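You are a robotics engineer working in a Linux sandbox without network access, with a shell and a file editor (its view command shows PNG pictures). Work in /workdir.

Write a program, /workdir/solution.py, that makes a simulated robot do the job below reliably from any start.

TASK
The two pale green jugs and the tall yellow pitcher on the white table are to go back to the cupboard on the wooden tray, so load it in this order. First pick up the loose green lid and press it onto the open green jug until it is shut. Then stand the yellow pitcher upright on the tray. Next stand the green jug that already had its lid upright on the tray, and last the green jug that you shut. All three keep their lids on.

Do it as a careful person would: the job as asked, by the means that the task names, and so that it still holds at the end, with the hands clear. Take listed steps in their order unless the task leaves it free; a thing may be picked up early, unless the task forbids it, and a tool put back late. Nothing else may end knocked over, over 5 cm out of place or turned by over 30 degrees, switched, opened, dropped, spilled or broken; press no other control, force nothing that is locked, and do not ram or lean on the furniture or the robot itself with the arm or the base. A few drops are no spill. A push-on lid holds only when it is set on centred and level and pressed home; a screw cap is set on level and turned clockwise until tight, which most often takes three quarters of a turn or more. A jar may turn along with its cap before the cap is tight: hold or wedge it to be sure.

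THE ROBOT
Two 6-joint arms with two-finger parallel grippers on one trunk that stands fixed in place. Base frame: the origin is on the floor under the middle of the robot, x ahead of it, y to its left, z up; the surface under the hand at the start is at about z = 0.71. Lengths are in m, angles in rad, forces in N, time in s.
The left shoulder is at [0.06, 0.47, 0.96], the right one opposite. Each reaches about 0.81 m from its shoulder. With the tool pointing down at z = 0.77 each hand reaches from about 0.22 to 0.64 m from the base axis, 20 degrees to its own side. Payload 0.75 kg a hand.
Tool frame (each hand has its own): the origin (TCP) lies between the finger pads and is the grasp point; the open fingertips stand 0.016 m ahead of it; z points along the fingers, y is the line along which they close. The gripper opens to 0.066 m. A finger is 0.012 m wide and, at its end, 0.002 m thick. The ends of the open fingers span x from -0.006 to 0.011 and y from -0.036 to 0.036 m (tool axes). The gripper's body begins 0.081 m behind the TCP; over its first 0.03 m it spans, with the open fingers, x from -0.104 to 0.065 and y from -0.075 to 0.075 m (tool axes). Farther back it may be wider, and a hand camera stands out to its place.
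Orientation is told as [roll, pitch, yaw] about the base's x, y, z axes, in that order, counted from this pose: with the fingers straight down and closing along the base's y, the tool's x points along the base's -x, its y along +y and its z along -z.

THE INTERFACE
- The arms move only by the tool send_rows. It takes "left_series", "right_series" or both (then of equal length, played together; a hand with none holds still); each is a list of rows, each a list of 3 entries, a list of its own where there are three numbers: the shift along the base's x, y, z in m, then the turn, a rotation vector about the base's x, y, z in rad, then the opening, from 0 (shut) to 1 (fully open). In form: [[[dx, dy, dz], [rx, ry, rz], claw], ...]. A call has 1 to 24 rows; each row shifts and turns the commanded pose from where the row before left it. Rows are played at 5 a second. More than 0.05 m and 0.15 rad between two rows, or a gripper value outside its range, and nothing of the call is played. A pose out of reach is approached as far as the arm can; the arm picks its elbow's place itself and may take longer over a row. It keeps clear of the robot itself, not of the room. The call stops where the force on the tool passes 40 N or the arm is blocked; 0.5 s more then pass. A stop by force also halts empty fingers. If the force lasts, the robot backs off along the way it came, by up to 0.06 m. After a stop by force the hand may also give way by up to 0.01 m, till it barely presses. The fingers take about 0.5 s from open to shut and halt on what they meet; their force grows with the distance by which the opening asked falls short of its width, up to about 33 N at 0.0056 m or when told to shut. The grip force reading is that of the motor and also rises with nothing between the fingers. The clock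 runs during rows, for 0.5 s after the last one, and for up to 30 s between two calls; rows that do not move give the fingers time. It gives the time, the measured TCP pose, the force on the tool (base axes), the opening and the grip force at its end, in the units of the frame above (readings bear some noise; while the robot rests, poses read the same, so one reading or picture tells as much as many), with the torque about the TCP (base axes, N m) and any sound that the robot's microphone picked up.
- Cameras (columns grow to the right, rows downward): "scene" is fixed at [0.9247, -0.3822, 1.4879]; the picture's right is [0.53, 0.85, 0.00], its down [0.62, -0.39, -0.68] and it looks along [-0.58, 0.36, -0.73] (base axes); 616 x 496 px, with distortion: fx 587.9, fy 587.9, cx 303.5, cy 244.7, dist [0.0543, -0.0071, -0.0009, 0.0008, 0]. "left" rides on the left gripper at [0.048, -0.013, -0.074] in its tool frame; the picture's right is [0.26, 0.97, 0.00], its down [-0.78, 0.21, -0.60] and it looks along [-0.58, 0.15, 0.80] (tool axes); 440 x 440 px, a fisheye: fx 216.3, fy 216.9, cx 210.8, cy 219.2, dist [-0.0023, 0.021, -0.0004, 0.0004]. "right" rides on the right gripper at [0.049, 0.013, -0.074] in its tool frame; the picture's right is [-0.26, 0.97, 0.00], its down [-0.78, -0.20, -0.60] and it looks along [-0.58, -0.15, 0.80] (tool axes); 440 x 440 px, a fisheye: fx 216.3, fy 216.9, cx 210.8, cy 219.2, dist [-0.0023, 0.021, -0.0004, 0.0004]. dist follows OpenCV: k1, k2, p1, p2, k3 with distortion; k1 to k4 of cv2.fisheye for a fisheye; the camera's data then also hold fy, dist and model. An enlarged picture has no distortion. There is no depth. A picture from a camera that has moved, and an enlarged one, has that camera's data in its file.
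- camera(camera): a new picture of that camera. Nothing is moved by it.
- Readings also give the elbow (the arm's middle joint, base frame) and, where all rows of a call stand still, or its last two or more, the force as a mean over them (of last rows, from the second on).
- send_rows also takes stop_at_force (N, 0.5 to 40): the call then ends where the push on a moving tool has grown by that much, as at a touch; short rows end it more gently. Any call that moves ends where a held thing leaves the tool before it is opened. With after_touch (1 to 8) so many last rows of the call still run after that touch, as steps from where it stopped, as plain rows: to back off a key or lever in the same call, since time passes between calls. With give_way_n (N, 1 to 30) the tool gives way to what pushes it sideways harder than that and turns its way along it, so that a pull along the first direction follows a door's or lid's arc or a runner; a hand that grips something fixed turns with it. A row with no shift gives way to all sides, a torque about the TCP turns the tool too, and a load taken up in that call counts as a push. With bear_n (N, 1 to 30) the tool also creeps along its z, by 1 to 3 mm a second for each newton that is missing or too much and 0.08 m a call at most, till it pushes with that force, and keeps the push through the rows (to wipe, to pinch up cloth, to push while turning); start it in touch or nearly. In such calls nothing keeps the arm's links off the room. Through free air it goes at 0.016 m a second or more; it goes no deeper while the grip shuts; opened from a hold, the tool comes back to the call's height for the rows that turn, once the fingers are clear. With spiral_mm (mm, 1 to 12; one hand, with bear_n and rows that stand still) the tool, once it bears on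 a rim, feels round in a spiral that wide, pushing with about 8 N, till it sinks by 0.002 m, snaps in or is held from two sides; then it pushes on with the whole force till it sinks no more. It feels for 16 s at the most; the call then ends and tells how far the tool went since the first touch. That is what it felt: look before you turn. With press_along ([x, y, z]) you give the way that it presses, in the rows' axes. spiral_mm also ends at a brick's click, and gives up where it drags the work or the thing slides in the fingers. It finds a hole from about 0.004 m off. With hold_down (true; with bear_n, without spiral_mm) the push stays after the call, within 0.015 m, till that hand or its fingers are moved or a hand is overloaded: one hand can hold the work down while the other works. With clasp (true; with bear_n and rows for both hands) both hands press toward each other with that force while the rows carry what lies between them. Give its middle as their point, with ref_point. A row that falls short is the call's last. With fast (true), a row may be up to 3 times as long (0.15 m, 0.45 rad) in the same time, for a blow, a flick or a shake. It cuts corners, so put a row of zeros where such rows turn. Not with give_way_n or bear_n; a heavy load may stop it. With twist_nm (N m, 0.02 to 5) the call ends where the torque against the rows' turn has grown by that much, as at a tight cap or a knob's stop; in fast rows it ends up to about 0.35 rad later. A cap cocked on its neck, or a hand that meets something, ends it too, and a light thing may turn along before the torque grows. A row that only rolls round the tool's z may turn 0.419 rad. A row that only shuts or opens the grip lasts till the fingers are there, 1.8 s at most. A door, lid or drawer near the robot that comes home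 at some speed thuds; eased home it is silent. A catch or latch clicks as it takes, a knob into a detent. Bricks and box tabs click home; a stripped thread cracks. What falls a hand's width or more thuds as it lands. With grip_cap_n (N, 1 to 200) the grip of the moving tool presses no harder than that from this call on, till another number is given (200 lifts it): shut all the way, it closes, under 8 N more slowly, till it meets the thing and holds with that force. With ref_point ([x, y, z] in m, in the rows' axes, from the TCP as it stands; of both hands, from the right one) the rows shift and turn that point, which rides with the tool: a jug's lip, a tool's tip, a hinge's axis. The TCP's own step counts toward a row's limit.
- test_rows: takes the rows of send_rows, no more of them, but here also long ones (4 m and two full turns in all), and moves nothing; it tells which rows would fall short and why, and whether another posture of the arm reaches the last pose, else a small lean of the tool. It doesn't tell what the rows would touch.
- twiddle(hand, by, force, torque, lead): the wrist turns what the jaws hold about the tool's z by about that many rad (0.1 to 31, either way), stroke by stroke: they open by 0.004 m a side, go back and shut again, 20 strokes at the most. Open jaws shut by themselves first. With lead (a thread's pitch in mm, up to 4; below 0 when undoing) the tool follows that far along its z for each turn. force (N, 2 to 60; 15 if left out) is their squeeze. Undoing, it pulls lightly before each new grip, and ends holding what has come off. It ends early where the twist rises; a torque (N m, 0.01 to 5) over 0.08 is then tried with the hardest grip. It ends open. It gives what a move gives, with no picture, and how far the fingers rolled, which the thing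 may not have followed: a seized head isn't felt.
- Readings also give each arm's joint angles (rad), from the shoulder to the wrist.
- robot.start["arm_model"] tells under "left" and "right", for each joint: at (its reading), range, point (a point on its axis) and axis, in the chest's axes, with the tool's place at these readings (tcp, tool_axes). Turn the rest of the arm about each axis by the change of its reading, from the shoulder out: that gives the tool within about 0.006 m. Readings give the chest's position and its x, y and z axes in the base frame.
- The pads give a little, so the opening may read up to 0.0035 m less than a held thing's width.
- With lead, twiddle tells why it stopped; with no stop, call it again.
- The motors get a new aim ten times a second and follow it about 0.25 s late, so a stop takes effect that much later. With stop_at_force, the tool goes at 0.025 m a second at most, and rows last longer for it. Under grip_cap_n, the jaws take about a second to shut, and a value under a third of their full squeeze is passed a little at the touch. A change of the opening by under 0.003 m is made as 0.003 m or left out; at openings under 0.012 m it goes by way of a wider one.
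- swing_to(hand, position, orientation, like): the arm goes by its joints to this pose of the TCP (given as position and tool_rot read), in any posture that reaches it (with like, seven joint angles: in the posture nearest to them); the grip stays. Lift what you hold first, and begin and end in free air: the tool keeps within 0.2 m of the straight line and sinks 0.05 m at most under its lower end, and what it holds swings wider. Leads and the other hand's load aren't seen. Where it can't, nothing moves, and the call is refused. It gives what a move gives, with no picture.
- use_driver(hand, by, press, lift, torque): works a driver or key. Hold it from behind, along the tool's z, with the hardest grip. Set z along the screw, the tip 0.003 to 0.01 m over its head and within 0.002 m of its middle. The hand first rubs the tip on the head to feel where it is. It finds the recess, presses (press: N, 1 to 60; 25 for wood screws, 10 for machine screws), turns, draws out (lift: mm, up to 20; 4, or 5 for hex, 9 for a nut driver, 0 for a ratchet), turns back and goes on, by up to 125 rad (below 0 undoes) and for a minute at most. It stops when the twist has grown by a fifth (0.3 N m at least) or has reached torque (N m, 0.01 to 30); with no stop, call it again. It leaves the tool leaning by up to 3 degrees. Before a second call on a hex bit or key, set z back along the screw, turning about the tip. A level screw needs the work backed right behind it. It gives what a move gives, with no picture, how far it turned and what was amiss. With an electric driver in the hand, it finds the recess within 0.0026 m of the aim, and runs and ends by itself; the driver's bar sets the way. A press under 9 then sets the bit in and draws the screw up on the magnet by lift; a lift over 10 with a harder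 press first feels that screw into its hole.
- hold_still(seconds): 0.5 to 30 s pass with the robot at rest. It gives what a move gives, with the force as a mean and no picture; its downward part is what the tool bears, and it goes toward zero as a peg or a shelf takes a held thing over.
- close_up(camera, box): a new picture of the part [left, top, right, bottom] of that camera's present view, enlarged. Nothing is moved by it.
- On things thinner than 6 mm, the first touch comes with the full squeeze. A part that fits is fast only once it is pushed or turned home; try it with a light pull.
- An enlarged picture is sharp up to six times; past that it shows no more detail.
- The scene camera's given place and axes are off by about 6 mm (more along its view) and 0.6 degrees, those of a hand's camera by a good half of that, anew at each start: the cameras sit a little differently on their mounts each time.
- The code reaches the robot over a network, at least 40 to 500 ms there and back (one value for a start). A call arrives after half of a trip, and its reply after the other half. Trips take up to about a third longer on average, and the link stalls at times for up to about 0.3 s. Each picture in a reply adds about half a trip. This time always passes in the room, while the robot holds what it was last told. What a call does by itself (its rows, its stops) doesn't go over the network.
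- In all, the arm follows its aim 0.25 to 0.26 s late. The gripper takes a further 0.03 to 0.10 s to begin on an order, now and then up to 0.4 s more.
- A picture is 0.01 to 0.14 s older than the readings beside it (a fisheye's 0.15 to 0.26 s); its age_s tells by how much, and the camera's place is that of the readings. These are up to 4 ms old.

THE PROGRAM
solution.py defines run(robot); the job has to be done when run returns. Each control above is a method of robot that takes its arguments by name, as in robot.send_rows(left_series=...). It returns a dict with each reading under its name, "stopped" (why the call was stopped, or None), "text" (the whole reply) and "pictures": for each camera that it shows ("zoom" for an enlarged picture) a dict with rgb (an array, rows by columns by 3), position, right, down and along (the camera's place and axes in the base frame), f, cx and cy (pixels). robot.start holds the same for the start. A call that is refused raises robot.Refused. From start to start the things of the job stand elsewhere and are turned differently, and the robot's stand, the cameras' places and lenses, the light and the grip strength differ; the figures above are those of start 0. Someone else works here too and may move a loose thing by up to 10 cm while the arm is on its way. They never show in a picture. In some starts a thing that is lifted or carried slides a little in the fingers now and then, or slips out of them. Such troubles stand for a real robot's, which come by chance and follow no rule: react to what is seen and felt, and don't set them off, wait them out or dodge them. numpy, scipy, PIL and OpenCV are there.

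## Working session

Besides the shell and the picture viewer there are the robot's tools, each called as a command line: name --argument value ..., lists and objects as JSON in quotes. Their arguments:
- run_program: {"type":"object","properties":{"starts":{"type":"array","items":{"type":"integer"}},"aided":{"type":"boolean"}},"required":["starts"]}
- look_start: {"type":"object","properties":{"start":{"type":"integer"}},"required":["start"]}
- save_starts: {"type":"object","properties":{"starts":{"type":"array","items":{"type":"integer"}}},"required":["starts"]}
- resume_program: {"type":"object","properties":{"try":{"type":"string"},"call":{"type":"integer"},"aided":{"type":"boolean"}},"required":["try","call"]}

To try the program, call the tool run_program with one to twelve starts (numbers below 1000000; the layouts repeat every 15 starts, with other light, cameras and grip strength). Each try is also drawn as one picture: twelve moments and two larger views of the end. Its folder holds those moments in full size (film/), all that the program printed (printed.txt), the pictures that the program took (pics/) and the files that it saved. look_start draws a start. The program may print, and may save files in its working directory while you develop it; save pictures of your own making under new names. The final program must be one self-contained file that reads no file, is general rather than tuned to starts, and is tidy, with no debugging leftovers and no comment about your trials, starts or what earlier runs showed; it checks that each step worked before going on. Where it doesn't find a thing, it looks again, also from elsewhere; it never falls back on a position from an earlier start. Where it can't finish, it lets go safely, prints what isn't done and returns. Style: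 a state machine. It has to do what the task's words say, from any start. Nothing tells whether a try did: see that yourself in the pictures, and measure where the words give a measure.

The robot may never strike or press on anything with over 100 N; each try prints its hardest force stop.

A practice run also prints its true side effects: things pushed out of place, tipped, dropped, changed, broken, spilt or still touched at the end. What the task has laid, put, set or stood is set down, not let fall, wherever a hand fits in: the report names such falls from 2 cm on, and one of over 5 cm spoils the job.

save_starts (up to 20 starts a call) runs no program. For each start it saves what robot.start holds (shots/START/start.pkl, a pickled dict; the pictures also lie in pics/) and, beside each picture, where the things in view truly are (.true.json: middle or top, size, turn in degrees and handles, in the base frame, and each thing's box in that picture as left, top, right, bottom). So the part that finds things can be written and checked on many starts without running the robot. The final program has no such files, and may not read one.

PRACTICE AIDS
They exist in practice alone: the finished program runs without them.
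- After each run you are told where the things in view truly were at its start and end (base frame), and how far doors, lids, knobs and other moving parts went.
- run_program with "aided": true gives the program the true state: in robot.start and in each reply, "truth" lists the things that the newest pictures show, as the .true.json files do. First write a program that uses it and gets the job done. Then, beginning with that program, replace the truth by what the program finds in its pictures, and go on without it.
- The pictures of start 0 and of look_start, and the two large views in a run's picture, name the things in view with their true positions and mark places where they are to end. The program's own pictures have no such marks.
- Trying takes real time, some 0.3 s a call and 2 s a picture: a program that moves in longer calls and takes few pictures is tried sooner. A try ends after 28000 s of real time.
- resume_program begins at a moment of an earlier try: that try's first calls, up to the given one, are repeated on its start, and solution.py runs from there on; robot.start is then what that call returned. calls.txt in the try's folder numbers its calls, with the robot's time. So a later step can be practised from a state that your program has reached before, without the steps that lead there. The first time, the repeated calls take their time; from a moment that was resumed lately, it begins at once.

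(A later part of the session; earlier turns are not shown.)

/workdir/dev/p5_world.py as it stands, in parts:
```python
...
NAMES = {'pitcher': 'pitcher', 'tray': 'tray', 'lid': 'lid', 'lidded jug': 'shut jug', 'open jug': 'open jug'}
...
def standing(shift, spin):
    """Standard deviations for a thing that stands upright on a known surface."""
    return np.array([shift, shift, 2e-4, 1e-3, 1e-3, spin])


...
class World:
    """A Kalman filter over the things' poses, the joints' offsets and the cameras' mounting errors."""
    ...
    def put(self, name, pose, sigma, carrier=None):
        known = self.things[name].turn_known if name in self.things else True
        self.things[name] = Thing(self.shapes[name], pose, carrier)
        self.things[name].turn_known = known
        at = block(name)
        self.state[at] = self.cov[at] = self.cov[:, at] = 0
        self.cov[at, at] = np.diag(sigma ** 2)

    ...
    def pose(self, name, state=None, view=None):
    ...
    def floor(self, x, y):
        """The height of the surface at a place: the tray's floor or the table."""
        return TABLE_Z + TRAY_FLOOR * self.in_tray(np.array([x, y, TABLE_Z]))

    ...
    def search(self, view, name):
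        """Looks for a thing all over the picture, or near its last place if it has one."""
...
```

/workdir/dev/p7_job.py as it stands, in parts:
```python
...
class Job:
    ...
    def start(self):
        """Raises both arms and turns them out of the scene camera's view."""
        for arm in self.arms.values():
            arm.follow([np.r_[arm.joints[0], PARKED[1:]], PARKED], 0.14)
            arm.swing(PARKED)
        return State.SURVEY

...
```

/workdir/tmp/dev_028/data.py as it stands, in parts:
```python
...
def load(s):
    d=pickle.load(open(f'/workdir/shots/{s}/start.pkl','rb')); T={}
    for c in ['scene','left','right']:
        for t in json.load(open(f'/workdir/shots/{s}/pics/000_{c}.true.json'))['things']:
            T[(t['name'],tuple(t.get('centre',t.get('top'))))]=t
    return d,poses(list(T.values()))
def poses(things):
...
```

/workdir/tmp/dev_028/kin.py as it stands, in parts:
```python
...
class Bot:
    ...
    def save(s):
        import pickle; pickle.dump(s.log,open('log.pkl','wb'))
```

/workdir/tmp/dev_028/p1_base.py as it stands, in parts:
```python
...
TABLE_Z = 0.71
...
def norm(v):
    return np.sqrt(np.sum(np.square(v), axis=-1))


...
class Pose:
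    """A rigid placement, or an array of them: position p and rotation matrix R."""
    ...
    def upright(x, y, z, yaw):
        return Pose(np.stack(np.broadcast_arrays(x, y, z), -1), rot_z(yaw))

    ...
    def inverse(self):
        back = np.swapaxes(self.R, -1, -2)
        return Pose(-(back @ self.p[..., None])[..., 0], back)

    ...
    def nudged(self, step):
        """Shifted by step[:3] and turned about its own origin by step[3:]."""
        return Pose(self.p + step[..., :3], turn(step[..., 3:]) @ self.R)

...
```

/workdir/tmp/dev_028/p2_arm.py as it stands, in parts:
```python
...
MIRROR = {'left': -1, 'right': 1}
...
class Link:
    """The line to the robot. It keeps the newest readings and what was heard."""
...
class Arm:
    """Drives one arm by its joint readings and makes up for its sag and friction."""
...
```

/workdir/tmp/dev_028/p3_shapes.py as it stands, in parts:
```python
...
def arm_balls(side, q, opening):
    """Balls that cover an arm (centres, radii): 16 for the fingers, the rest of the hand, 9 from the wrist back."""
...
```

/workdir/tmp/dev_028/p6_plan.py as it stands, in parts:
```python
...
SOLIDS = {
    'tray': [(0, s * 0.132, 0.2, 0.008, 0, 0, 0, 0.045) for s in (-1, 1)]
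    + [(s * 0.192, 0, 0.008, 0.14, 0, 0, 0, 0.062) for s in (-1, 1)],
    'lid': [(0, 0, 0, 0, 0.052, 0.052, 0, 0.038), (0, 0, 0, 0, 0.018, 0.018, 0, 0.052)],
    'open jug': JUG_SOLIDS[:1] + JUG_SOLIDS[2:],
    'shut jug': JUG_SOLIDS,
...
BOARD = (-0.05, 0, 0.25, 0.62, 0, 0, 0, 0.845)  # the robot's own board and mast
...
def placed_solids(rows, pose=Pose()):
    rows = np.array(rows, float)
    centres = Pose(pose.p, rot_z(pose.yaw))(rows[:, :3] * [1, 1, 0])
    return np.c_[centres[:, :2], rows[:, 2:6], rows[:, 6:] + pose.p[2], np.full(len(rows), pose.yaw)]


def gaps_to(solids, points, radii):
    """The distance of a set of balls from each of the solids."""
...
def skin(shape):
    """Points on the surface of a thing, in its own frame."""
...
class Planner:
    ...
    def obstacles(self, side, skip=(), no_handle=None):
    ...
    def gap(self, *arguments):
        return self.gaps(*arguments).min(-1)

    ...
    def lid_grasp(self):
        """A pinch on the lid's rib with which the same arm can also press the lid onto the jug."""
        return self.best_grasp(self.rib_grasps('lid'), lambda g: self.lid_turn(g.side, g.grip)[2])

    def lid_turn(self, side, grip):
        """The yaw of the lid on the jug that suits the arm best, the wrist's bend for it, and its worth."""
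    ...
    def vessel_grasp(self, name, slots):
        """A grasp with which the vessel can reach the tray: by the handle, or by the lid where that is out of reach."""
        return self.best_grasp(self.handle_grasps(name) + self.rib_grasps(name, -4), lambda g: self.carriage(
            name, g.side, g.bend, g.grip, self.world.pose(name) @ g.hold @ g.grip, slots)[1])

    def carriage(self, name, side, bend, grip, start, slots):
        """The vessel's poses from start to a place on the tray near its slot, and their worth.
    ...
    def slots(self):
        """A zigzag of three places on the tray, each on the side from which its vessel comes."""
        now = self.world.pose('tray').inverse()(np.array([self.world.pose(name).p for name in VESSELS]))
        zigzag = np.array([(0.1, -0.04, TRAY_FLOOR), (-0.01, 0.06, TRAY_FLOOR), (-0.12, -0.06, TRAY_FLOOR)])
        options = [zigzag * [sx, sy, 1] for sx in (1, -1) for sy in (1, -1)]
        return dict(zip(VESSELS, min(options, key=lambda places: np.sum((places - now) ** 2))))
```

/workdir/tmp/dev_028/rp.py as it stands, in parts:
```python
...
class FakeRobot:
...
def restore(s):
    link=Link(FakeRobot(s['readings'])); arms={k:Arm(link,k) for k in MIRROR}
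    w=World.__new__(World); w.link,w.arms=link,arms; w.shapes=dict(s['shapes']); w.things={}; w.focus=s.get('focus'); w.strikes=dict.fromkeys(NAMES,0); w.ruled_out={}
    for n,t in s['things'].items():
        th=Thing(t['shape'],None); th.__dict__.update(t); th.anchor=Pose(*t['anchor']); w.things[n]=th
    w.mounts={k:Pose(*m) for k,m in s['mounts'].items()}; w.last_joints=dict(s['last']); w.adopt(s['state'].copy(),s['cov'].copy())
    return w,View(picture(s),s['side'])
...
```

View /workdir/runs/030_start3002/film.png

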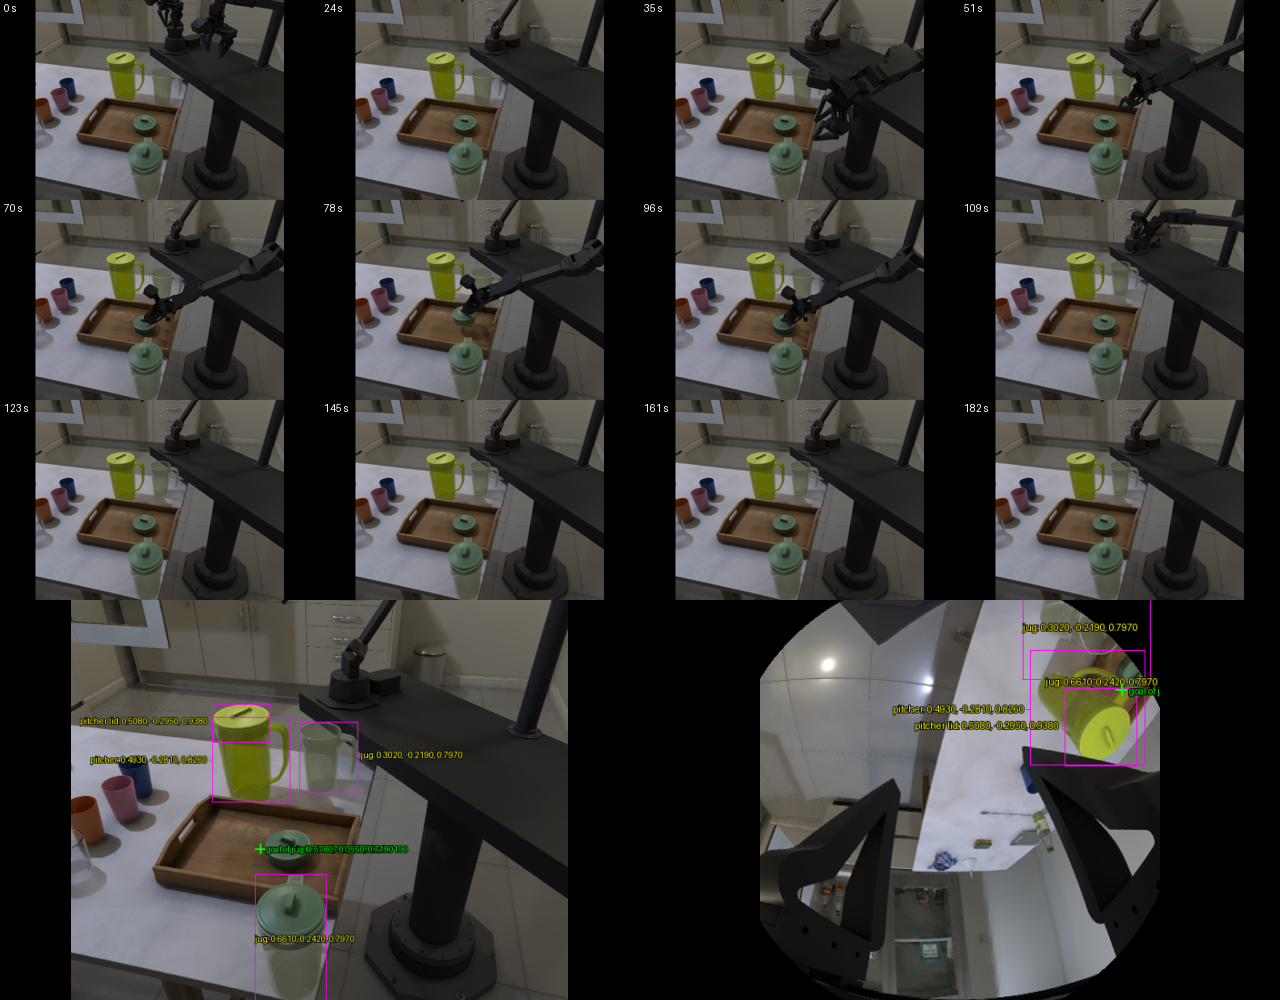

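```bash
cd /workdir; export OMP_NUM_THREADS=1; cat > dev/mvd.py <<'E'
# real moves: estimated places before each thing is first taken, against the layout's usual places
import pickle,glob,os,re,numpy as np,collections
rows=[]
for d in sorted(glob.glob('/workdir/runs/0[12-9]*_start*')):
    if not os.path.exists(d+'/log.pkl') or os.path.exists(d+'/log.txt') and 'INJECT' in open(d+'/log.txt').read() and False: continue
    try: S,T=pickle.load(open(d+'/log.pkl','rb'))
    except Exception as e: continue
    st=int(re.search(r'start(\d+)',d).group(1))
    for k,s in enumerate(S):
        if s['step']=='study':
            B=['scene','left','right','left lens','right lens','pitcher','tray','lid','lidded jug','open jug']
            try: pos={n:t['anchor'][0][:2]+s['state'][6*B.index(n):6*B.index(n)+2] for n,t in s['things'].items()}
            except Exception: break
            rows.append((os.path.basename(d),st%15,pos)); break
med=collections.defaultdict(list)
for d,l,pos in rows:
    for n,p in pos.items(): med[l,n].append(p)
for d,l,pos in rows:
    for n,p in pos.items():
        e=p-np.median(med[l,n],0)
        if np.hypot(*e)>0.028: print(d,'layout',l,n,np.round(e,3),len(med[l,n]))
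print(len(rows))
E
python3 dev/mvd.py; python3 - <<'E'
import pickle
S,T=pickle.load(open('/workdir/runs/030_start3002/log.pkl','rb'))
print([(t['name'],t['centre'],t['yaw']) for t in S[0]['truth']])
E
ls runs | grep 3002; cat dev/p6_plan.py
```

```text
021_start4006 layout 1 pitcher [ 0.035 -0.002] 11
021_start4006 layout 1 tray [ 0.038 -0.002] 11
021_start4006 layout 1 lid [ 0.037 -0.002] 11
021_start4006 layout 1 lidded jug [ 0.04  -0.001] 11
021_start4006 layout 1 open jug [ 0.037 -0.   ] 11
029_start271516 layout 1 tray [-0.025  0.02 ] 11
030_start271516 layout 1 tray [-0.025  0.018] 11
030_start3000 layout 0 lid [0.045 0.055] 8
030_start3001 layout 1 open jug [-0.012 -0.091] 11
86
020_start3002
022_start3002
030_start3002

# ---------------------------------------------------------------- planning
# Obstacles are upright solids: a rectangle rounded off by a radius that changes with height.
# Rows: x, y, half length, half width, radius below, radius above, bottom, top. A handle comes last.

JUG_SOLIDS = [(0, 0, 0, 0, 0.041, 0.054, 0, 0.184), (0, 0, 0, 0, 0.018, 0.018, 0.18, 0.2),
              (-0.05, 0, 0, 0, 0.002, 0.01, 0.15, 0.174), (0.074, 0, 0.024, 0.011, 0, 0, 0.057, 0.169)]
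SOLIDS = {
    'tray': [(0, s * 0.132, 0.2, 0.008, 0, 0, 0, 0.045) for s in (-1, 1)]
    + [(s * 0.192, 0, 0.008, 0.14, 0, 0, 0, 0.062) for s in (-1, 1)],
    'lid': [(0, 0, 0, 0, 0.052, 0.052, 0, 0.038), (0, 0, 0, 0, 0.018, 0.018, 0, 0.052)],
    'open jug': JUG_SOLIDS[:1] + JUG_SOLIDS[2:],
    'shut jug': JUG_SOLIDS,
    'pitcher': [(0, 0, 0, 0, 0.055, 0.069, 0, 0.242), (0, 0, 0, 0, 0.032, 0.032, 0.24, 0.256),
                (-0.065, 0, 0, 0, 0.002, 0.013, 0.19, 0.233), (0.09, 0, 0.029, 0.011, 0, 0, 0.05, 0.224)],
}
TABLE = (0, 0, 2, 2, 0, 0, 0, TABLE_Z)
BOARD = (-0.05, 0, 0.25, 0.62, 0, 0, 0, 0.845)  # the robot's own board and mast
MAST = (-0.15, 0, 0, 0, 0.08, 0.08, 0, 2)
UNEXPLORED = (0.6, 0, 0.4, 0.8, 0, 0, 0, 0.96)  # the space in which a vessel may stand that is not found yet
HANDLE_GRIPS = {'pitcher': (0.112, 0.183, 0.05), 'shut jug': (0.093, 0.128, 0.0)}  # radius, height, slant of the bar
RIB_HEIGHTS = {'lid': 0.0465, 'shut jug': LID_SEAT + 0.0465, 'pitcher': 0.2505}
GRIP_OPENING = 0.034
APPROACH = 0.075
SKEWS = (0, -0.2, 0.2, -0.4, 0.4, -0.55, 0.55)


def placed_solids(rows, pose=Pose()):
    rows = np.array(rows, float)
    centres = Pose(pose.p, rot_z(pose.yaw))(rows[:, :3] * [1, 1, 0])
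    return np.c_[centres[:, :2], rows[:, 2:6], rows[:, 6:] + pose.p[2], np.full(len(rows), pose.yaw)]


def gaps_to(solids, points, radii):
    """The distance of a set of balls from each of the solids."""
    x, y, half_x, half_y, r_low, r_high, low, high, yaw = solids.T.astype(np.float32)
    px, py, pz = np.moveaxis(points.astype(np.float32), -1, 0)[..., None]
    u = np.abs((px - x) * np.cos(yaw) + (py - y) * np.sin(yaw)) - half_x
    v = np.abs((py - y) * np.cos(yaw) - (px - x) * np.sin(yaw)) - half_y
    across = np.sqrt(np.maximum(u, 0) ** 2 + np.maximum(v, 0) ** 2) \
        - r_low - (r_high - r_low) * np.clip((pz - low) / (high - low), 0, 1)
    above = np.maximum(low - pz, pz - high)
    distance = np.where((across > 0) & (above > 0), np.sqrt(across ** 2 + above ** 2), np.maximum(across, above))
    return (distance - np.reshape(radii, (-1, 1))).min(-2)


def skin(shape):
    """Points on the surface of a thing, in its own frame."""
    points = []
    for x, _, half_x, half_y, r_low, r_high, low, high in SOLIDS[shape]:
        levels = np.linspace(0, 1, int((high - low) / 0.06) + 2)
        if half_x:
            points.append(slab(half_y, *((x + half_x, low + (high - low) * t) for t in levels)))
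        else:
            rings = [(r_low + (r_high - r_low) * t, low + (high - low) * t) for t in levels]
            points.append(lathe(*rings, count=16 if r_high > 0.04 else 2) + [x, 0, 0])
    return np.vstack(points)


def comfort(q):
    """How well a joint path keeps off limits, full stretch and a straight wrist: 1 is best, below 0 is unfit."""
    margins = np.stack([(np.minimum(q - JOINT_LOW, JOINT_HIGH - q).min(-1) - 0.06) / 0.2,
                        (np.abs(q[..., 4]) - 0.25) / 0.4, (q[..., 2] - ELBOW_SKEW - 0.25) / 0.5]).min((0, -1))
    smooth = np.abs(np.diff(q, axis=-2)).max((-1, -2), initial=0) < 0.7
    return np.where(smooth & np.isfinite(margins), np.minimum(margins, 1), -1)


def roominess(gap):
    """The worth of a clearance; too little is unfit."""
    return np.where(gap > 0.005, -(np.maximum(0.03 - gap, 0) / 0.015) ** 2, -np.inf)


def best_of(hopes, loss):
    """The index and value of the best hope after its loss (0 or less), which is costly and so worked out lazily."""
    order = np.argsort(-hopes)
    best = None, -np.inf
    for first in range(0, min(len(order), 1600), 40):
        batch = order[first:first + 40]
        batch = batch[hopes[batch] > best[1] + 0.2]
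        if not len(batch):
            break
        values = hopes[batch] + loss(batch)
        if values.max() > best[1]:
            best = batch[np.argmax(values)], values.max()
    return best


def backed_off(tool, distance):
    return tool.shifted(-tool.R[..., 2] * np.asarray(distance)[..., None])


class Grasp:
    """A way to take a thing with one arm and bend of its wrist.

    hold is the tool's pose in the thing's frame as the fingers arrive; grip is the thing's pose in the tool frame
    once they have shut and squared it up."""

    def __init__(self, name, side, bend, hold, grip, value):
        self.name, self.side, self.bend, self.hold, self.grip, self.value = name, side, bend, hold, grip, value


class Planner:
    def __init__(self, world):
        self.world = world
        self.random = np.random.default_rng(0)
        self.failed_grasps = set()
        self.ribs = {'lid': 0.0, 'lidded jug': 0.0, 'open jug': 0.0, 'pitcher': 1.13}  # each rib's yaw on its thing

    def obstacles(self, side, skip=(), no_handle=None):
        other = shoulder('left' if side == 'right' else 'right')
        solids = [placed_solids([BOARD, MAST, (*other[:2], 0, 0, 0.25, 0.25, 0.85, 1.4),
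                                 (*shoulder(side)[:2], 0, 0, 0.08, 0.08, 0, 1.0)])]
        if any(name not in self.world.things for name in VESSELS):
            solids.append(placed_solids([UNEXPLORED]))
        for name, thing in self.world.things.items():
            rows = SOLIDS[thing.shape]
            if not thing.turn_known and name != 'lid':
                reach = rows[-1][0] + rows[-1][2]
                rows = rows + [(0, 0, 0, 0, reach, reach, *rows[-1][6:])]
            if name not in skip and not thing.carrier:
                solids.append(placed_solids(rows[:-1] if name == no_handle else rows, self.world.pose(name)))
                if thing.stray:
                    solids.append(solids[-1] + thing.stray * np.array([0, 0, 0, 0, 1, 1, 0, 0, 0]))
        return np.vstack(solids)

    @staticmethod
    def gaps(side, q, solids, opening, load=None):
        """The arm's clearance from each solid, the table and itself; a load is given as points in the tool frame."""
        centres, radii = arm_balls(side, q, opening)
        radii[:16] -= 0.007  # the fingers are seen from close by and need less room
        gaps = gaps_to(solids, centres, radii)
        if load is not None:
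            gaps = np.minimum(gaps, gaps_to(solids, forward(side, q)(load), 0.001))
        own = norm(centres[..., 16:-11, None, :] - centres[..., None, -7:, :]) - radii[16:-11, None] - radii[-7:]
        table = gaps_to(placed_solids([TABLE]), centres, radii)
        return np.concatenate([gaps, table, own.min((-1, -2))[..., None] + 0.02], -1)

    def gap(self, *arguments):
        return self.gaps(*arguments).min(-1)

    def route(self, side, start, goal, opening, load=None):
        """Joint waypoints from start to goal that keep clear of everything."""
        solids = self.obstacles(side)
        ends = self.gaps(side, np.array([start, goal]), solids, opening, load)
        ends = np.minimum(ends, np.clip(ends.min(1, keepdims=True), 0.012, 0.04)) - 0.004
        flips = start[4] * goal[4] < 0
        for spread in (0, 0.15, 0.3, 0.3, 0.5, 0.5, 0.8, 0.8):
            count = 120 if spread else 1
            detours = self.random.normal(size=(count, 2, 6)) * [0.7, 0.7, 0.7, 1, 1, 0.5] - [0, 0.6, 0.3, 0, 0, 0]
            vias = start + (goal - start) * np.sort(self.random.random((count, 2, 1)), 1) + spread * detours
            if flips:  # the wrist passes through straight while the other joints rest
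                vias[:, 1] = vias[:, 0]
            vias[..., 4] = np.sign([start[4], goal[4]]) * (0.3 if flips else np.maximum(np.abs(vias[..., 4]), 0.3))
            vias = np.clip(vias, JOINT_LOW + [0.1, 0.1, 0.5, 0.1, 0.1, 0.1], JOINT_HIGH - 0.1)
            corners = np.concatenate([np.tile(start, (count, 1, 1)), vias, np.tile(goal, (count, 1, 1))], 1)
            legs = np.diff(corners, axis=1)

            def blocked(batch):
                q = corners[batch, :3, None] + legs[batch, :, None] * np.linspace(0, 1, 16)[:, None]
                need = np.minimum(ends[0] + 0.06 * norm(q - start)[..., None],
                                  ends[1] + 0.06 * norm(q - goal)[..., None])
                clear = self.gaps(side, q, solids, opening, load) > np.minimum(need, 0.035)
                return np.where(clear.all((1, 2, 3)), 0, -np.inf)

            index, _ = best_of(-norm(legs * [2, 2, 1.5, 1, 1, 0.5]).sum(1), blocked)
            if index is not None:
                return corners[index, 1:]
        raise Setback(f'no clear way for the {side} arm')

    def viewpoint(self, side, point, variety=0.0):
        """Joint angles from which the hand's camera looks down on a point, or None."""
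        bearing = np.arctan2(*(point - shoulder(side))[1::-1])
        swing, lean, distance = grid(np.linspace(-1.2, 1.2, 7), np.linspace(0, 0.9, 7), [0.14, 0.18, 0.24])
        R = pointing(bearing + swing, lean)
        q = inverse(side, backed_off(Pose(point - 0.025 * R[..., 0], R), distance), 1)
        ease = comfort(q[:, None])
        hopes = ease - 1.5 * lean - 0.3 * np.abs(swing) - 10 * np.abs(distance - 0.18)
        hopes += variety * self.random.normal(size=len(q))
        solids = self.obstacles(side)
        index, _ = best_of(np.where(ease > 0, hopes, -np.inf),
                           lambda batch: roominess(self.gap(side, q[batch], solids, FULL_OPENING) - 0.025))
        return None if index is None else q[index]

    def grasps(self, name, pivot, holds, **exempt):
        """The fit ones among the holds (pose, worth), also skewed about the pivot, for either arm and bend."""
        found = []
        solids = {side: self.obstacles(side, **exempt) for side in MIRROR}
        for side, bend, skew, (square, worth) in product(MIRROR, (1, -1), SKEWS, holds):
            hold = Pose(pivot, rot_z(skew)) @ square.shifted(-pivot)
            tool = self.world.pose(name) @ hold
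            q = np.vstack([inverse(side, backed_off(tool, np.linspace(APPROACH, 0, 6)), bend),
                           inverse(side, tool.shifted(np.outer([0.035, 0.07], UP)), bend)])
            ease = comfort(q)
            if ease > 0:
                room = roominess(self.gap(side, q[:6], solids[side], GRIP_OPENING).min())
                doubt = sum(np.exp(-3 * norm(hold.offset_from(g.hold)) ** 2)
                            for g in self.failed_grasps if (g.name, g.side) == (name, side))
                value = worth + ease + room - doubt - 4 * abs(skew) - 0.1 * (bend < 0)
                found.append(Grasp(name, side, bend, hold, square.inverse(), float(value)))
        return found

    def rib_grasps(self, name, worth=0):
        """Pinches on the rib of a lid."""
        rib = RIB_HEIGHTS[self.world.things[name].shape] * UP
        axes = [(pointing(self.ribs[name] + end, lean), lean)
                for end, lean in product((0, np.pi), np.radians([5, 15, 25, 35, 45]))]
        holds = [(Pose(rib - R @ [0.003, 0, 0.010], R), worth - 1.5 * abs(lean - 0.25)) for R, lean in axes]
        return self.grasps(name, rib, holds, skip=[name])

    def handle_grasps(self, name):
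        """Grips on the handle's upright bar, with one finger through the loop."""
        radius, height, slant = HANDLE_GRIPS[self.world.things[name].shape]
        bar = np.array([radius, 0, height])
        holds = [(Pose(bar, rot_y(slant) @ pointing(way * np.pi / 2, lean, roll)),
                  -1.2 * abs(lean - 1.3) - 0.5 * (roll == 0))
                 for way, lean, roll in product((-1, 1), np.radians([35, 50, 60, 70, 80, 90]), (0, np.pi))]
        return self.grasps(name, bar, holds, no_handle=name)

    @staticmethod
    def best_grasp(grasps, sequel):
        """The grasp that does best together with what has to follow it (whose worth is 1 at most)."""
        best = None, -np.inf
        for grasp in sorted(grasps, key=lambda g: -g.value):
            if grasp.value + 1 > best[1] + 0.2:
                value = grasp.value + sequel(grasp)
                best = (grasp, value) if value > best[1] else best
        if best[0] is None:
            raise Setback('no grasp is in reach')
        return best[0]

    def stations(self, grasp):
        """Joint angles from which to look on the way to a grasp: well away if there is room, then just in front."""
        front = backed_off(self.world.pose(grasp.name) @ grasp.hold, APPROACH)
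        away = backed_off(front, np.array([0.07, 0.07, 0.04, 0.0])).shifted(np.outer([0.03, 0.08, 0.08, 0.1], UP))
        q = inverse(grasp.side, away, grasp.bend)
        room = self.gap(grasp.side, np.nan_to_num(q), self.obstacles(grasp.side), FULL_OPENING)
        return [*q[(comfort(q[:, None]) > 0) & (room > 0.025)][:1], inverse(grasp.side, front, grasp.bend)]

    def lid_grasp(self):
        """A pinch on the lid's rib with which the same arm can also press the lid onto the jug."""
        return self.best_grasp(self.rib_grasps('lid'), lambda g: self.lid_turn(g.side, g.grip)[2])

    def lid_turn(self, side, grip):
        """The yaw of the lid on the jug that suits the arm best, the wrist's bend for it, and its worth."""
        yaw, bend = grid(np.radians(np.arange(-180, 180, 10)), [1, -1])
        lids = Pose(self.world.pose('open jug').p + np.outer([LID_SEAT, 0.19, 0.22], UP), rot_z(yaw[:, None]))
        q = inverse(side, lids @ grip.inverse(), bend[:, None])
        solids = self.obstacles(side, skip=['open jug', 'lid'])
        ease = comfort(q)
        hopes = ease - 0.5 * np.abs(q[:, 0, 3]) - 0.1 * np.abs(q[:, 0, 5]) - 0.3 * (bend < 0)
        index, value = best_of(np.where(ease > 0, hopes, -np.inf),
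                               lambda batch: roominess(self.gap(side, q[batch], solids, 0.02).min(1)))
        return (0, 1, value) if index is None else (yaw[index], bend[index], value)

    def vessel_grasp(self, name, slots):
        """A grasp with which the vessel can reach the tray: by the handle, or by the lid where that is out of reach."""
        return self.best_grasp(self.handle_grasps(name) + self.rib_grasps(name, -4), lambda g: self.carriage(
            name, g.side, g.bend, g.grip, self.world.pose(name) @ g.hold @ g.grip, slots)[1])

    def carriage(self, name, side, bend, grip, start, slots):
        """The vessel's poses from start to a place on the tray near its slot, and their worth.

        slots holds the slot of this vessel and of those still to come, in the tray's frame."""
        tray, shape = self.world.pose('tray'), self.world.things[name].shape
        x, y, spin, height = grid(np.linspace(-0.12, 0.12, 13), np.linspace(-0.06, 0.06, 7),
                                  np.radians(np.arange(-195, 196, 15)), [0.068, 0.088])
        goal = tray(np.c_[x, y, np.full(len(x), TRAY_FLOOR)])
        hopes = -15 * norm(goal - tray(slots[name])) - 0.25 * np.abs(spin) - 15 * (height - 0.068)
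        share = np.r_[0, np.linspace(0, 1, 10), 1, 1]
        points = start.p + (goal - start.p)[:, None] * share[:, None]
        points[:, 1:-2, 2] = TABLE_Z + height[:, None]
        points[:, -2, 2] += 0.025
        poses = Pose(points, rot_z(start.yaw + spin[:, None] * share))
        tools = poses @ grip.inverse()
        q = np.concatenate([inverse(side, tools, bend),
                            inverse(side, backed_off(tools[:, -1:], np.array([0.5, 1]) * APPROACH), bend)], 1)
        ease = comfort(q)
        solids, load = self.obstacles(side, skip=[name]), grip(skin(shape))
        later = [placed_solids(JUG_SOLIDS[:1], Pose(tray(slot))) for other, slot in slots.items() if other != name]

        def loss(batch):
            gaps = np.c_[self.gap(side, q[batch, 1:-3], solids, GRIP_OPENING, load),
                         self.gap(side, q[batch, -3:], solids, GRIP_OPENING)]
            value = roominess(gaps) @ np.r_[np.full(gaps.shape[1] - 3, 0.2), 0.7, 0.7, 0.7]
            if later:
                left_over = gaps_to(np.vstack(later), poses[batch, -1](skin(shape)), 0.01).min(-1)
                value += np.maximum(roominess(left_over), -5)
            return value

        index, value = best_of(np.where(ease > 0, hopes + ease, -np.inf), loss)
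        return (None if index is None else poses[index]), value

    def is_free(self, name, side, pose):
        """Whether a vessel at pose stands on the tray and clear of everything."""
        gaps = gaps_to(self.obstacles(side, skip=[name]), pose(skin(self.world.things[name].shape)), 0)
        return self.world.in_tray(pose.p) and gaps.min() > 0.002

    def slots(self):
        """A zigzag of three places on the tray, each on the side from which its vessel comes."""
        now = self.world.pose('tray').inverse()(np.array([self.world.pose(name).p for name in VESSELS]))
        zigzag = np.array([(0.1, -0.04, TRAY_FLOOR), (-0.01, 0.06, TRAY_FLOOR), (-0.12, -0.06, TRAY_FLOOR)])
        options = [zigzag * [sx, sy, 1] for sx in (1, -1) for sy in (1, -1)]
        return dict(zip(VESSELS, min(options, key=lambda places: np.sum((places - now) ** 2))))Traceback (most recent call last):
  File "<stdin>", line 3, in <module>
KeyError: 'centre'
```

```bash
cd /workdir; export OMP_NUM_THREADS=1; python3 - <<'E'
import pickle,numpy as np,glob,os,re
for d in ('030_start3002','022_start3002','020_start3002'):
    S,T=pickle.load(open(f'/workdir/runs/{d}/log.pkl','rb'))
    last=None
    for k,s in enumerate(S):
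        j=[(tuple(np.round(t['centre'],3)),t['yaw']) for t in s['truth'] if t['name']=='jug' and t['centre'][1]<0]
        if j and j!=last: print(d,k,s['step'],round(s['readings']['time']),j); last=j
        if k>45: break
E
cat dev/mv.py | head -60
```

```text
030_start3002 0 survey 18 [((np.float64(0.338), np.float64(-0.14), np.float64(0.797)), -135.0)]
030_start3002 35 study 108 [((np.float64(0.302), np.float64(-0.219), np.float64(0.797)), -138.0)]
022_start3002 0 survey 18 [((np.float64(0.338), np.float64(-0.14), np.float64(0.797)), -135.0)]
020_start3002 0 survey 18 [((np.float64(0.338), np.float64(-0.14), np.float64(0.797)), -135.0)]
# support of things that are where they are believed, and of things whose belief is displaced; and what absorb makes of the latter
import sys; sys.path.insert(0,'/workdir/dev')
from rp import *
part=int(sys.argv[1]); out=[]; rng=np.random.default_rng(part)
for d in sorted(glob.glob('/workdir/runs/01[89]_start*'))[part::2]:
    S,T=load(d.split('/')[-1])
    for k,s in enumerate(S):
        if k<8 or rng.random()>0.4: continue
        w,v=restore(s); w.focus=None; _,_,votes=w.fit(v,[*w.things,'fingers'])
        for n in w.things:
            if n in votes and not w.things[n].carrier: out.append(('same',d.split('/')[-1],k,n,s['side'],s['step'],*votes[n],n in s['seen']))
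        c=[n for n in w.things if n in votes and not w.things[n].carrier and votes[n][1]>0.3]
        if not c or rng.random()>0.6: continue
        n=c[rng.integers(len(c))]; p0=w.pose(n); a=rng.random()*7; r=rng.uniform(0.01,0.1); th=w.things[n]
        th.anchor=th.anchor.nudged(np.array([r*np.cos(a),r*np.sin(a),0,0,0,rng.normal()*0.2])); cam0=w.camera(v,w.state)
        _,_,vo=w.fit(v,[*w.things,'fingers']); seen=w.absorb(v)
        out.append(('moved',d.split('/')[-1],k,n,s['side'],s['step'],*vo.get(n,(0,0)),n in seen,r,norm(w.pose(n).p-p0.p),votes[n][1]))
    pickle.dump(out,open('/workdir/tmp/mv%d.pkl'%part,'wb'))
```

```bash
cd /workdir/runs/030_start3002; python3 - <<'E'
from PIL import Image, ImageDraw
import glob
names=sorted(glob.glob('film/*.png'))
W=320
im=Image.new('RGB',(W*4,W*3))
for i,n in enumerate(names):
    a=Image.open(n).convert('RGB'); w,h=a.size; a=a.crop((int(w*.28),int(h*.12),int(w*.28+h*.45),int(h*.57))).resize((W,W),Image.LANCZOS).point(lambda v:min(255,int(v*1.7)))
    ImageDraw.Draw(a).text((4,4),n,fill=(255,0,0))
    im.paste(a,((i%4)*W,(i//4)*W))
im.save('/workdir/tmp/m.png')
E
```

```text
(no output)
```

View /workdir/tmp/m.png

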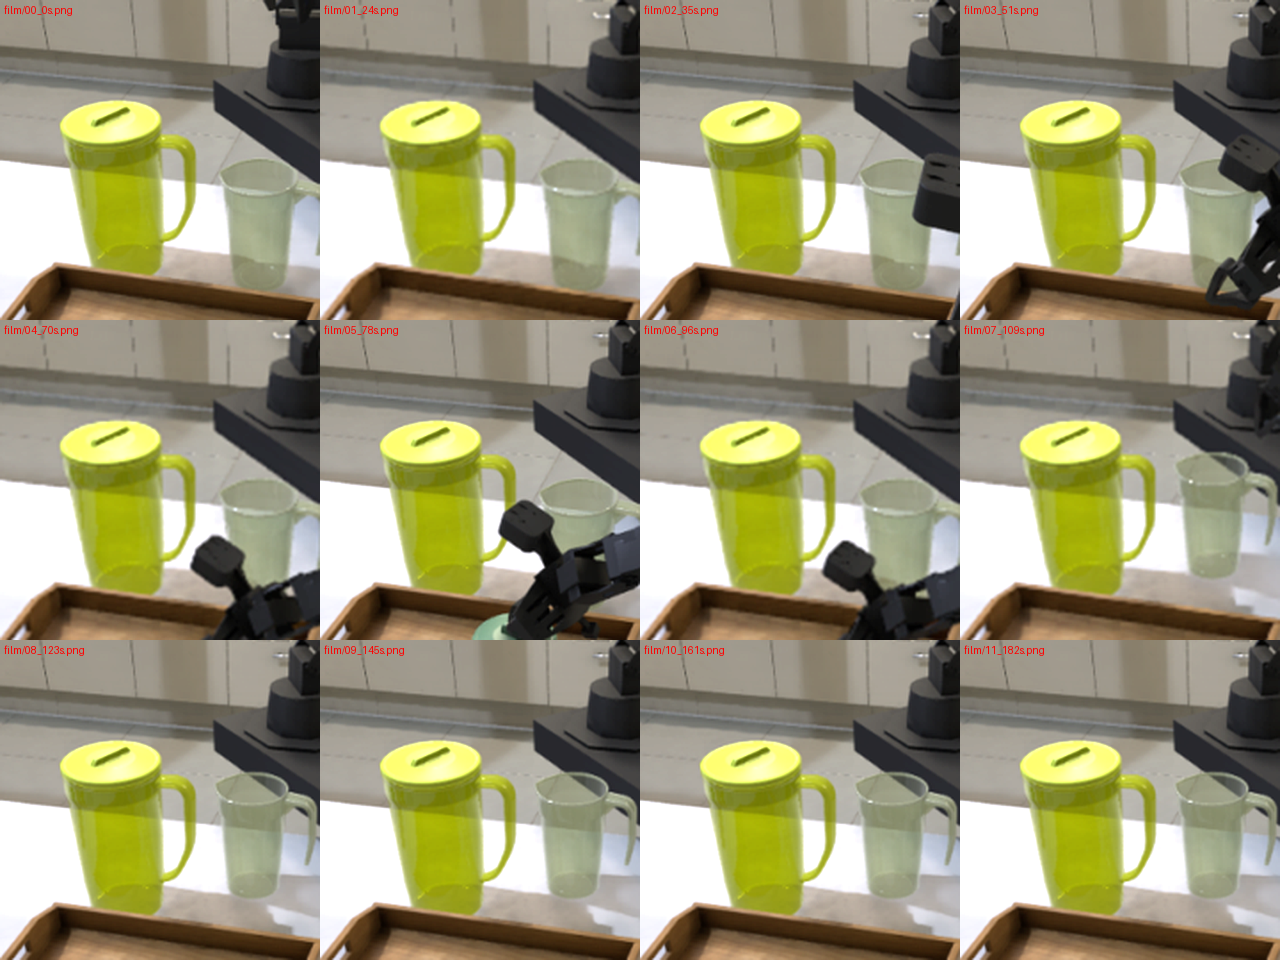

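```bash
cd /workdir/dev; export OMP_NUM_THREADS=1; cat > mv3.py <<'E'
from rp import *
S,T=load('030_start3002')
w,v=restore(S[34]); P=Planner(w)
tr=[t for t in T if 59<=t['n']<=70]
for t in tr: print(t['n'],t['state'],round(t['t'],1),t['side'],np.round(t['tool'],3),np.round(t['q'],2),t['f'],t['heard'],t['stopped'])
sol=placed_solids(SOLIDS['open jug'],w.pose('open jug'))
for a,b in zip(tr,tr[1:]):
    q=a['q']+(b['q']-a['q'])*np.linspace(0,1,30)[:,None]
    c,r=arm_balls('left',q,0.066)
    print(a['n'],b['n'],'min gap to jug on the direct way %.3f'%gaps_to(sol,c,r).min(),'all %.3f'%P.gap('left',q,P.obstacles('left'),0.066).min())
E
python3 mv3.py
```

```text
59 lower 94.7 left [ 0.539 -0.009  0.776] [ 0.72  0.99  1.13  0.75  0.31 -0.93] [12.1, -12.2, 2.5] None None
60 lower 95.8 left [ 0.539 -0.009  0.776] [ 0.72  0.99  1.13  0.74  0.32 -0.92] [-7.3, 5.7, 8.2] None None
61 release 97.2 left [ 0.54  -0.009  0.775] [ 0.72  1.    1.13  0.74  0.31 -0.93] [-6.4, 5.8, 7.6] None None
62 release 101.5 left [0.513 0.036 0.823] [ 0.69  0.74  1.46  0.95  0.28 -1.17] [16.2, -13.2, -9.4] None None
66 study 105.8 left [0.512 0.037 0.824] [ 0.69  0.74  1.46  0.94  0.28 -1.16] [6.0, -6.6, -9.2] None None
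67 study 108.5 left [ 0.319 -0.083  1.018] [ 1.12  0.51  1.09  0.03  0.95 -0.03] [0.4, 1.3, -8.8] None None
70 study 114.2 left [0.502 0.028 0.935] [ 0.79  0.7   0.99 -0.01  1.    0.01] [-15.0, 14.7, -2.4] None None
59 60 min gap to jug on the direct way 0.126 all 0.010
60 61 min gap to jug on the direct way 0.126 all 0.010
61 62 min gap to jug on the direct way 0.126 all 0.010
62 66 min gap to jug on the direct way 0.148 all 0.056
66 67 min gap to jug on the direct way 0.028 all 0.035
67 70 min gap to jug on the direct way 0.080 all 0.058
```

```bash
cd /workdir/dev; for f in t1 t2 t3 tg ti tr ty ty2 oj oj2 sm e5 e6 lab; do echo "== $f: $(head -3 $f.py | tr '\n' ' ' | cut -c1-200)"; done; nproc; ls ../shots | tr '\n' ' '
```

```text
== t1: def run(robot):     LOG.append(('start',{},robot.start))     try: main(robot) 
== t2: def run(robot):     LOG.append(('start',{},robot.start))     try: main(robot) 
== t3: def main(robot):     np.set_printoptions(precision=2)     link=Link(robot); L,R=Arm(link,'left'),Arm(link,'right') 
== tg: # absolute tint at the open jug's rim (true pose), per picture import sys; sys.path.insert(0,'/workdir/dev') from rp import * 
== ti: import sys; sys.path.insert(0,'/workdir/dev') from rp import * S,T=load(sys.argv[1]); a,b=int(sys.argv[2]),int(sys.argv[3]) 
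== tr: # prints changes of the true poses over a run:  tr.py RUNDIR import sys,pickle,numpy as np def changes(d,thr=0.0015): 
== ty: # margins of right and wrong winners in the search for a handle's direction import sys; sys.path.insert(0,'/workdir/dev') from rp import * 
== ty2: import pickle,numpy as np O=pickle.load(open('/workdir/tmp/ty0.pkl','rb'))+pickle.load(open('/workdir/tmp/ty1.pkl','rb')) for sh in('open jug','shut jug','pitcher'): 
== oj: # gathers the views in which the open jug stands in sight, with the pose that the filter had later import sys; sys.path.insert(0,'/workdir/dev') from rp import * 
== oj2: import sys; sys.path.insert(0,'/workdir/dev') from rp import * import collections,time 
== sm: # one-line summaries of runs: true movements of things that are not carried, slides in the grip, setbacks import sys,re sys.path.insert(0,'/workdir/dev') 
== e5: from e4 import * w=world(11); w.things.pop('lid'); w.things['open jug'].shape='shut jug' P=Planner(w); slots=P.slots(); w.put('pitcher',Pose(slots['pitcher'],rot_z(2.8)),standing(.001,.01)); slots.pop
== e6: # planning with one thing moved by up to 10 cm and turned from e4 import * import e4 
== lab: import sys,pickle,glob,time sys.path.insert(0,'/workdir/dev') import data 
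2
0 1 10 11 12 13 14 2 3 4 5 6 7 8 9 
```

```bash
cd /workdir/dev; cat e4.py; cat e6.py; cat lab.py; cat data.py | head -40
```

```text
from replay import *
import replay
replay_g=replay.__dict__; exec(compile(open('dev/p6_plan.py').read(),'p6','exec'),replay_g); from replay import *
def world(s,shift=None):
    d,T=data.load(s); w=make(d)
    for n in NAMES:
        t=T[KEY[n]]; w.put(n,Pose.upright(t[0],t[1],0.719 if n=='lid' else 0.71,t[2]),standing(.001,.01))
    return w
def lean(g): return np.degrees(np.arccos(-g.hold.R[2,2]))
def full(w,verbose=True):
    P=Planner(w); out=[]; t=time.time(); ok=True
    try:
        g=P.lid_grasp(); y,b,v=P.lid_turn(g.side,g.grip)
        out.append('lid %s%+d lean%.0f skew%.0f v%.1f/%.1f'%(g.side[0],g.bend,lean(g),np.degrees(wrap(Pose(R=g.hold.R@DOWN).yaw,np.pi)),g.value,v))
    except Setback as e: out.append('lid FAIL'); ok=False
    w.things.pop('lid'); w.things['open jug'].shape='shut jug'; slots=P.slots()
    for n in list(slots):
        try:
            g=P.vessel_grasp(n,slots); poses,v=P.carriage(n,g.side,g.bend,g.grip,w.pose(n)@g.hold@g.grip,slots)
            q=inverse(g.side,backed_off(w.pose(n)@g.hold,APPROACH),g.bend); vp=P.viewpoint(g.side,w.pose(n).p+[0,0,.17]); r=P.route(g.side,PARKED if vp is None else vp,q,GRIP_OPENING)
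            e=w.pose('tray').inverse()(poses.p[-1])
            out.append('%s %s%+d l%.0f%s s%.0f v%.1f/%.1f (%.2f %.2f %.0f)%s'%(n[0],g.side[0],g.bend,lean(g),'U' if g.hold.R[2,0]>0 else 'd',np.degrees((g.hold@g.grip).yaw),g.value,v,e[0],e[1],np.degrees(wrap(poses.yaw[-1]-poses.yaw[0])),'' if vp is not None else ' NOVIEW'))
            w.put(n,poses[-1],standing(.001,.01))
        except Setback as e: out.append(n[0]+' FAIL '+str(e)[:12]); w.put(n,Pose(w.pose('tray')(slots[n])),standing(.001,.01)); ok=False
        slots.pop(n)
    return ok,' | '.join(out)+' %.0fs'%(time.time()-t)
if __name__=='__main__':
    for s in range(15): print(s,full(world(s))[1])
# planning with one thing moved by up to 10 cm and turned
from e4 import *
import e4
part=int(sys.argv[1]); rng=np.random.default_rng(10+part); t0=time.time(); n=0
def pts(w,name):
    if name=='tray': return w.pose('tray')(np.array([(x,y,0.02) for x in np.linspace(-.2,.2,21) for y in(-.14,.14)]+[(x,y,0.02) for y in np.linspace(-.14,.14,15) for x in(-.2,.2)]))
    return w.pose(name)(skin(w.things[name].shape))
while time.time()-t0<float(sys.argv[2]):
    s=rng.integers(15); w=world(s); name=['lid','pitcher','lidded jug','open jug','tray'][rng.choice(5,p=[.2,.25,.25,.25,.05])]
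    a=rng.random()*7; r=rng.uniform(.03,.1); dy=rng.uniform(-.5,.5)*(name!='tray'); p=w.pose(name); step=np.array([r*np.cos(a),r*np.sin(a),0,0,0,dy])
    w.put(name,p.nudged(step),standing(.001,.01))
    if name=='tray': w.put('lid',w.pose('lid').nudged(step),standing(.001,.01))
    sol=np.vstack([placed_solids(SOLIDS[t.shape],w.pose(k)) for k,t in w.things.items() if k!=name]+[placed_solids([BOARD])])
    if gaps_to(sol,pts(w,name),0).min()<0.008 or (name!='lid' and name!='tray' and w.floor(*w.pose(name).p[:2])>TABLE_Z): continue
    ok,txt=full(w); n+=1
    print('ok ' if ok else 'BAD',s,name,np.round(step[[0,1,5]],3),txt,flush=True)
import sys,pickle,glob,time
sys.path.insert(0,'/workdir/dev')
import data
from mont import mont
def use(*files):
    g=sys._getframe(1).f_globals
    for f in files: exec(compile(open('/workdir/dev/'+f).read(),f,'exec'),g)
    for k,v in g.items(): globals().setdefault(k,v)
    np.set_printoptions(suppress=True,linewidth=200,precision=4)
def truth_poses(things):
    return {k:Pose.upright(v[0],v[1],0.719 if k=='lid' else 0.71,v[2]) for k,v in data.poses(things).items()}
def read_pose(o,h): return Pose(o[h+'_position'],Rotation.from_euler('xyz',o[h+'_tool_rot']).as_matrix()@DOWN)
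def draw(view,shapes,poses,scale=1,gain=1.5,match=False):
    im=cv2.resize(np.clip(view.rgb*gain,0,255).astype(np.uint8),None,fx=scale,fy=scale,interpolation=cv2.INTER_CUBIC)
    for o in outlines(view,shapes,poses):
        for p in view.project(poses[o.name](o.points)):
            cv2.circle(im,tuple(np.round(((p+.5)*scale-.5)*16).astype(int)),12,(255,0,0) if o.cue!='tint' else (0,0,255),-1,cv2.LINE_AA,4)
    return im
import pickle,json,numpy as np
def load(s):
    d=pickle.load(open(f'/workdir/shots/{s}/start.pkl','rb')); T={}
    for c in ['scene','left','right']:
        for t in json.load(open(f'/workdir/shots/{s}/pics/000_{c}.true.json'))['things']:
            T[(t['name'],tuple(t.get('centre',t.get('top'))))]=t
    return d,poses(list(T.values()))
def poses(things):
    o={}; lids=[t for t in things if t['name']=='jug lid']
    for t in things:
        n=t['name']
        if n=='tray': continue
        y=np.radians(t['yaw']-90); h=np.array([np.cos(y),np.sin(y)]); c=np.array(t['centre'][:2])
        if n=='pitcher': o['pitcher']=np.r_[c-0.021*h,y]
        if n=='wooden tray': o['tray']=np.r_[c,np.radians(t['yaw'])]
        if n=='jug lid' and t['centre'][2]<0.8: o['lid']=np.r_[c,y]
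        if n=='jug':
            c=c-0.0195*h
            shut=[l for l in lids if l['centre'][2]>0.85 and np.linalg.norm(l['centre'][:2]-c)<0.02]
            o['shut' if shut else 'open']=np.r_[c,y]
    return o
```

```bash
cd /workdir/dev; export OMP_NUM_THREADS=1; cat > pl.py <<'E'
# planning with one thing moved by up to 10 cm
from rp import *
KEY={'pitcher':'pitcher','tray':'tray','lid':'lid','lidded jug':'shut','open jug':'open'}
CACHE={}
def world(s):
    if s not in CACHE: CACHE[s]=data.load(s)
    d,T=CACHE[s]; link=Link(FakeRobot(d)); w=World(link,{k:Arm(link,k) for k in MIRROR})
    for n in NAMES:
        t=T[KEY[n]]; w.put(n,Pose.upright(t[0],t[1],0.719 if n=='lid' else 0.71,t[2]),standing(.001,.01))
    return w
def lean(g): return np.degrees(np.arccos(-g.hold.R[2,2]))
def pts(w,name):
    if name=='tray': return w.pose('tray')(np.array([(x,y,0.02) for x in np.linspace(-.2,.2,21) for y in(-.14,.14)]+[(x,y,0.02) for y in np.linspace(-.14,.14,15) for x in(-.2,.2)]))
    return w.pose(name)(skin(w.things[name].shape))
def moved(s,name,step):
    w=world(s); w.put(name,w.pose(name).nudged(step),standing(.001,.01))
    if name=='tray': w.put('lid',w.pose('lid').nudged(step),standing(.001,.01))
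    sol=np.vstack([placed_solids(SOLIDS[t.shape],w.pose(k)) for k,t in w.things.items() if k!=name and not(name=='tray' and k=='lid')]+[placed_solids([BOARD])])
    if gaps_to(sol,pts(w,name),0).min()<0.005 or (name not in('lid','tray') and w.floor(*w.pose(name).p[:2])>TABLE_Z): return None
    if name not in('lid','tray'):  # the table's near edge runs along the tray's short side
        if w.pose('tray').inverse()(w.pose(name).p)[0]<-0.2: return None
    return w
def full(w):
    P=Planner(w); out=[]; bad=[]
    try:
        g=P.lid_grasp(); y,b,v=P.lid_turn(g.side,g.grip)
        out.append('lid %s%+d l%.0f s%.0f v%.1f/%.1f'%(g.side[0],g.bend,lean(g),np.degrees((g.hold@g.grip).yaw),g.value,v))
    except Setback as e: out.append('lid FAIL'); bad.append('lid')
    w.things.pop('lid'); w.things['open jug'].shape='shut jug'; slots=P.slots()
    for n in list(slots):
        try:
            g=P.vessel_grasp(n,slots); poses,v=P.carriage(n,g.side,g.bend,g.grip,w.pose(n)@g.hold@g.grip,slots)
            out.append('%s %s%+d %s l%.0f s%.0f v%.1f/%.1f'%(n[0],g.side[0],g.bend,'RIB' if norm(g.hold.p[:2])<.05 else 'h',lean(g),np.degrees((g.hold@g.grip).yaw),g.value,v))
            w.put(n,poses[-1],standing(.001,.01))
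        except Setback as e: out.append(n[0]+' FAIL'); w.put(n,Pose(w.pose('tray')(slots[n])),standing(.001,.01)); bad.append(n)
        slots.pop(n)
    return bad,' | '.join(out)
if __name__=='__main__':
    part=int(sys.argv[1]); rng=np.random.default_rng(20+part); t0=time.time()
    while time.time()-t0<float(sys.argv[2]):
        s=int(rng.integers(15)); name=['lid','pitcher','lidded jug','open jug'][rng.integers(4)]
        a=rng.random()*2*np.pi; r=rng.uniform(.04,.1); step=np.array([r*np.cos(a),r*np.sin(a),0,0,0,rng.uniform(-.35,.35)])
        w=moved(s,name,step)
        if w is None: continue
        bad,txt=full(w)
        print('BAD' if bad else 'ok ',s,name.replace(' ','_'),','.join('%.3f'%x for x in step[[0,1,5]]),txt,flush=True)
E
(python3 pl.py 0 520 > ../tmp/pl0.txt 2>&1 &  python3 pl.py 1 520 > ../tmp/pl1.txt 2>&1; wait); cat ../tmp/pl[01].txt | awk '{c[$3]++; if($1=="BAD")b[$3]++} END{for(k in c)print k,b[k]+0,"/",c[k]}'; grep -h BAD ../tmp/pl[01].txt | sort -k3,3 -k2,2n | cut -c1-170; grep -c RIB ../tmp/pl[01].txt
```

```text
lid 0 / 53
pitcher 0 / 41
open_jug 0 / 31
lidded_jug 0 / 56
../tmp/pl0.txt:6
../tmp/pl1.txt:6
```

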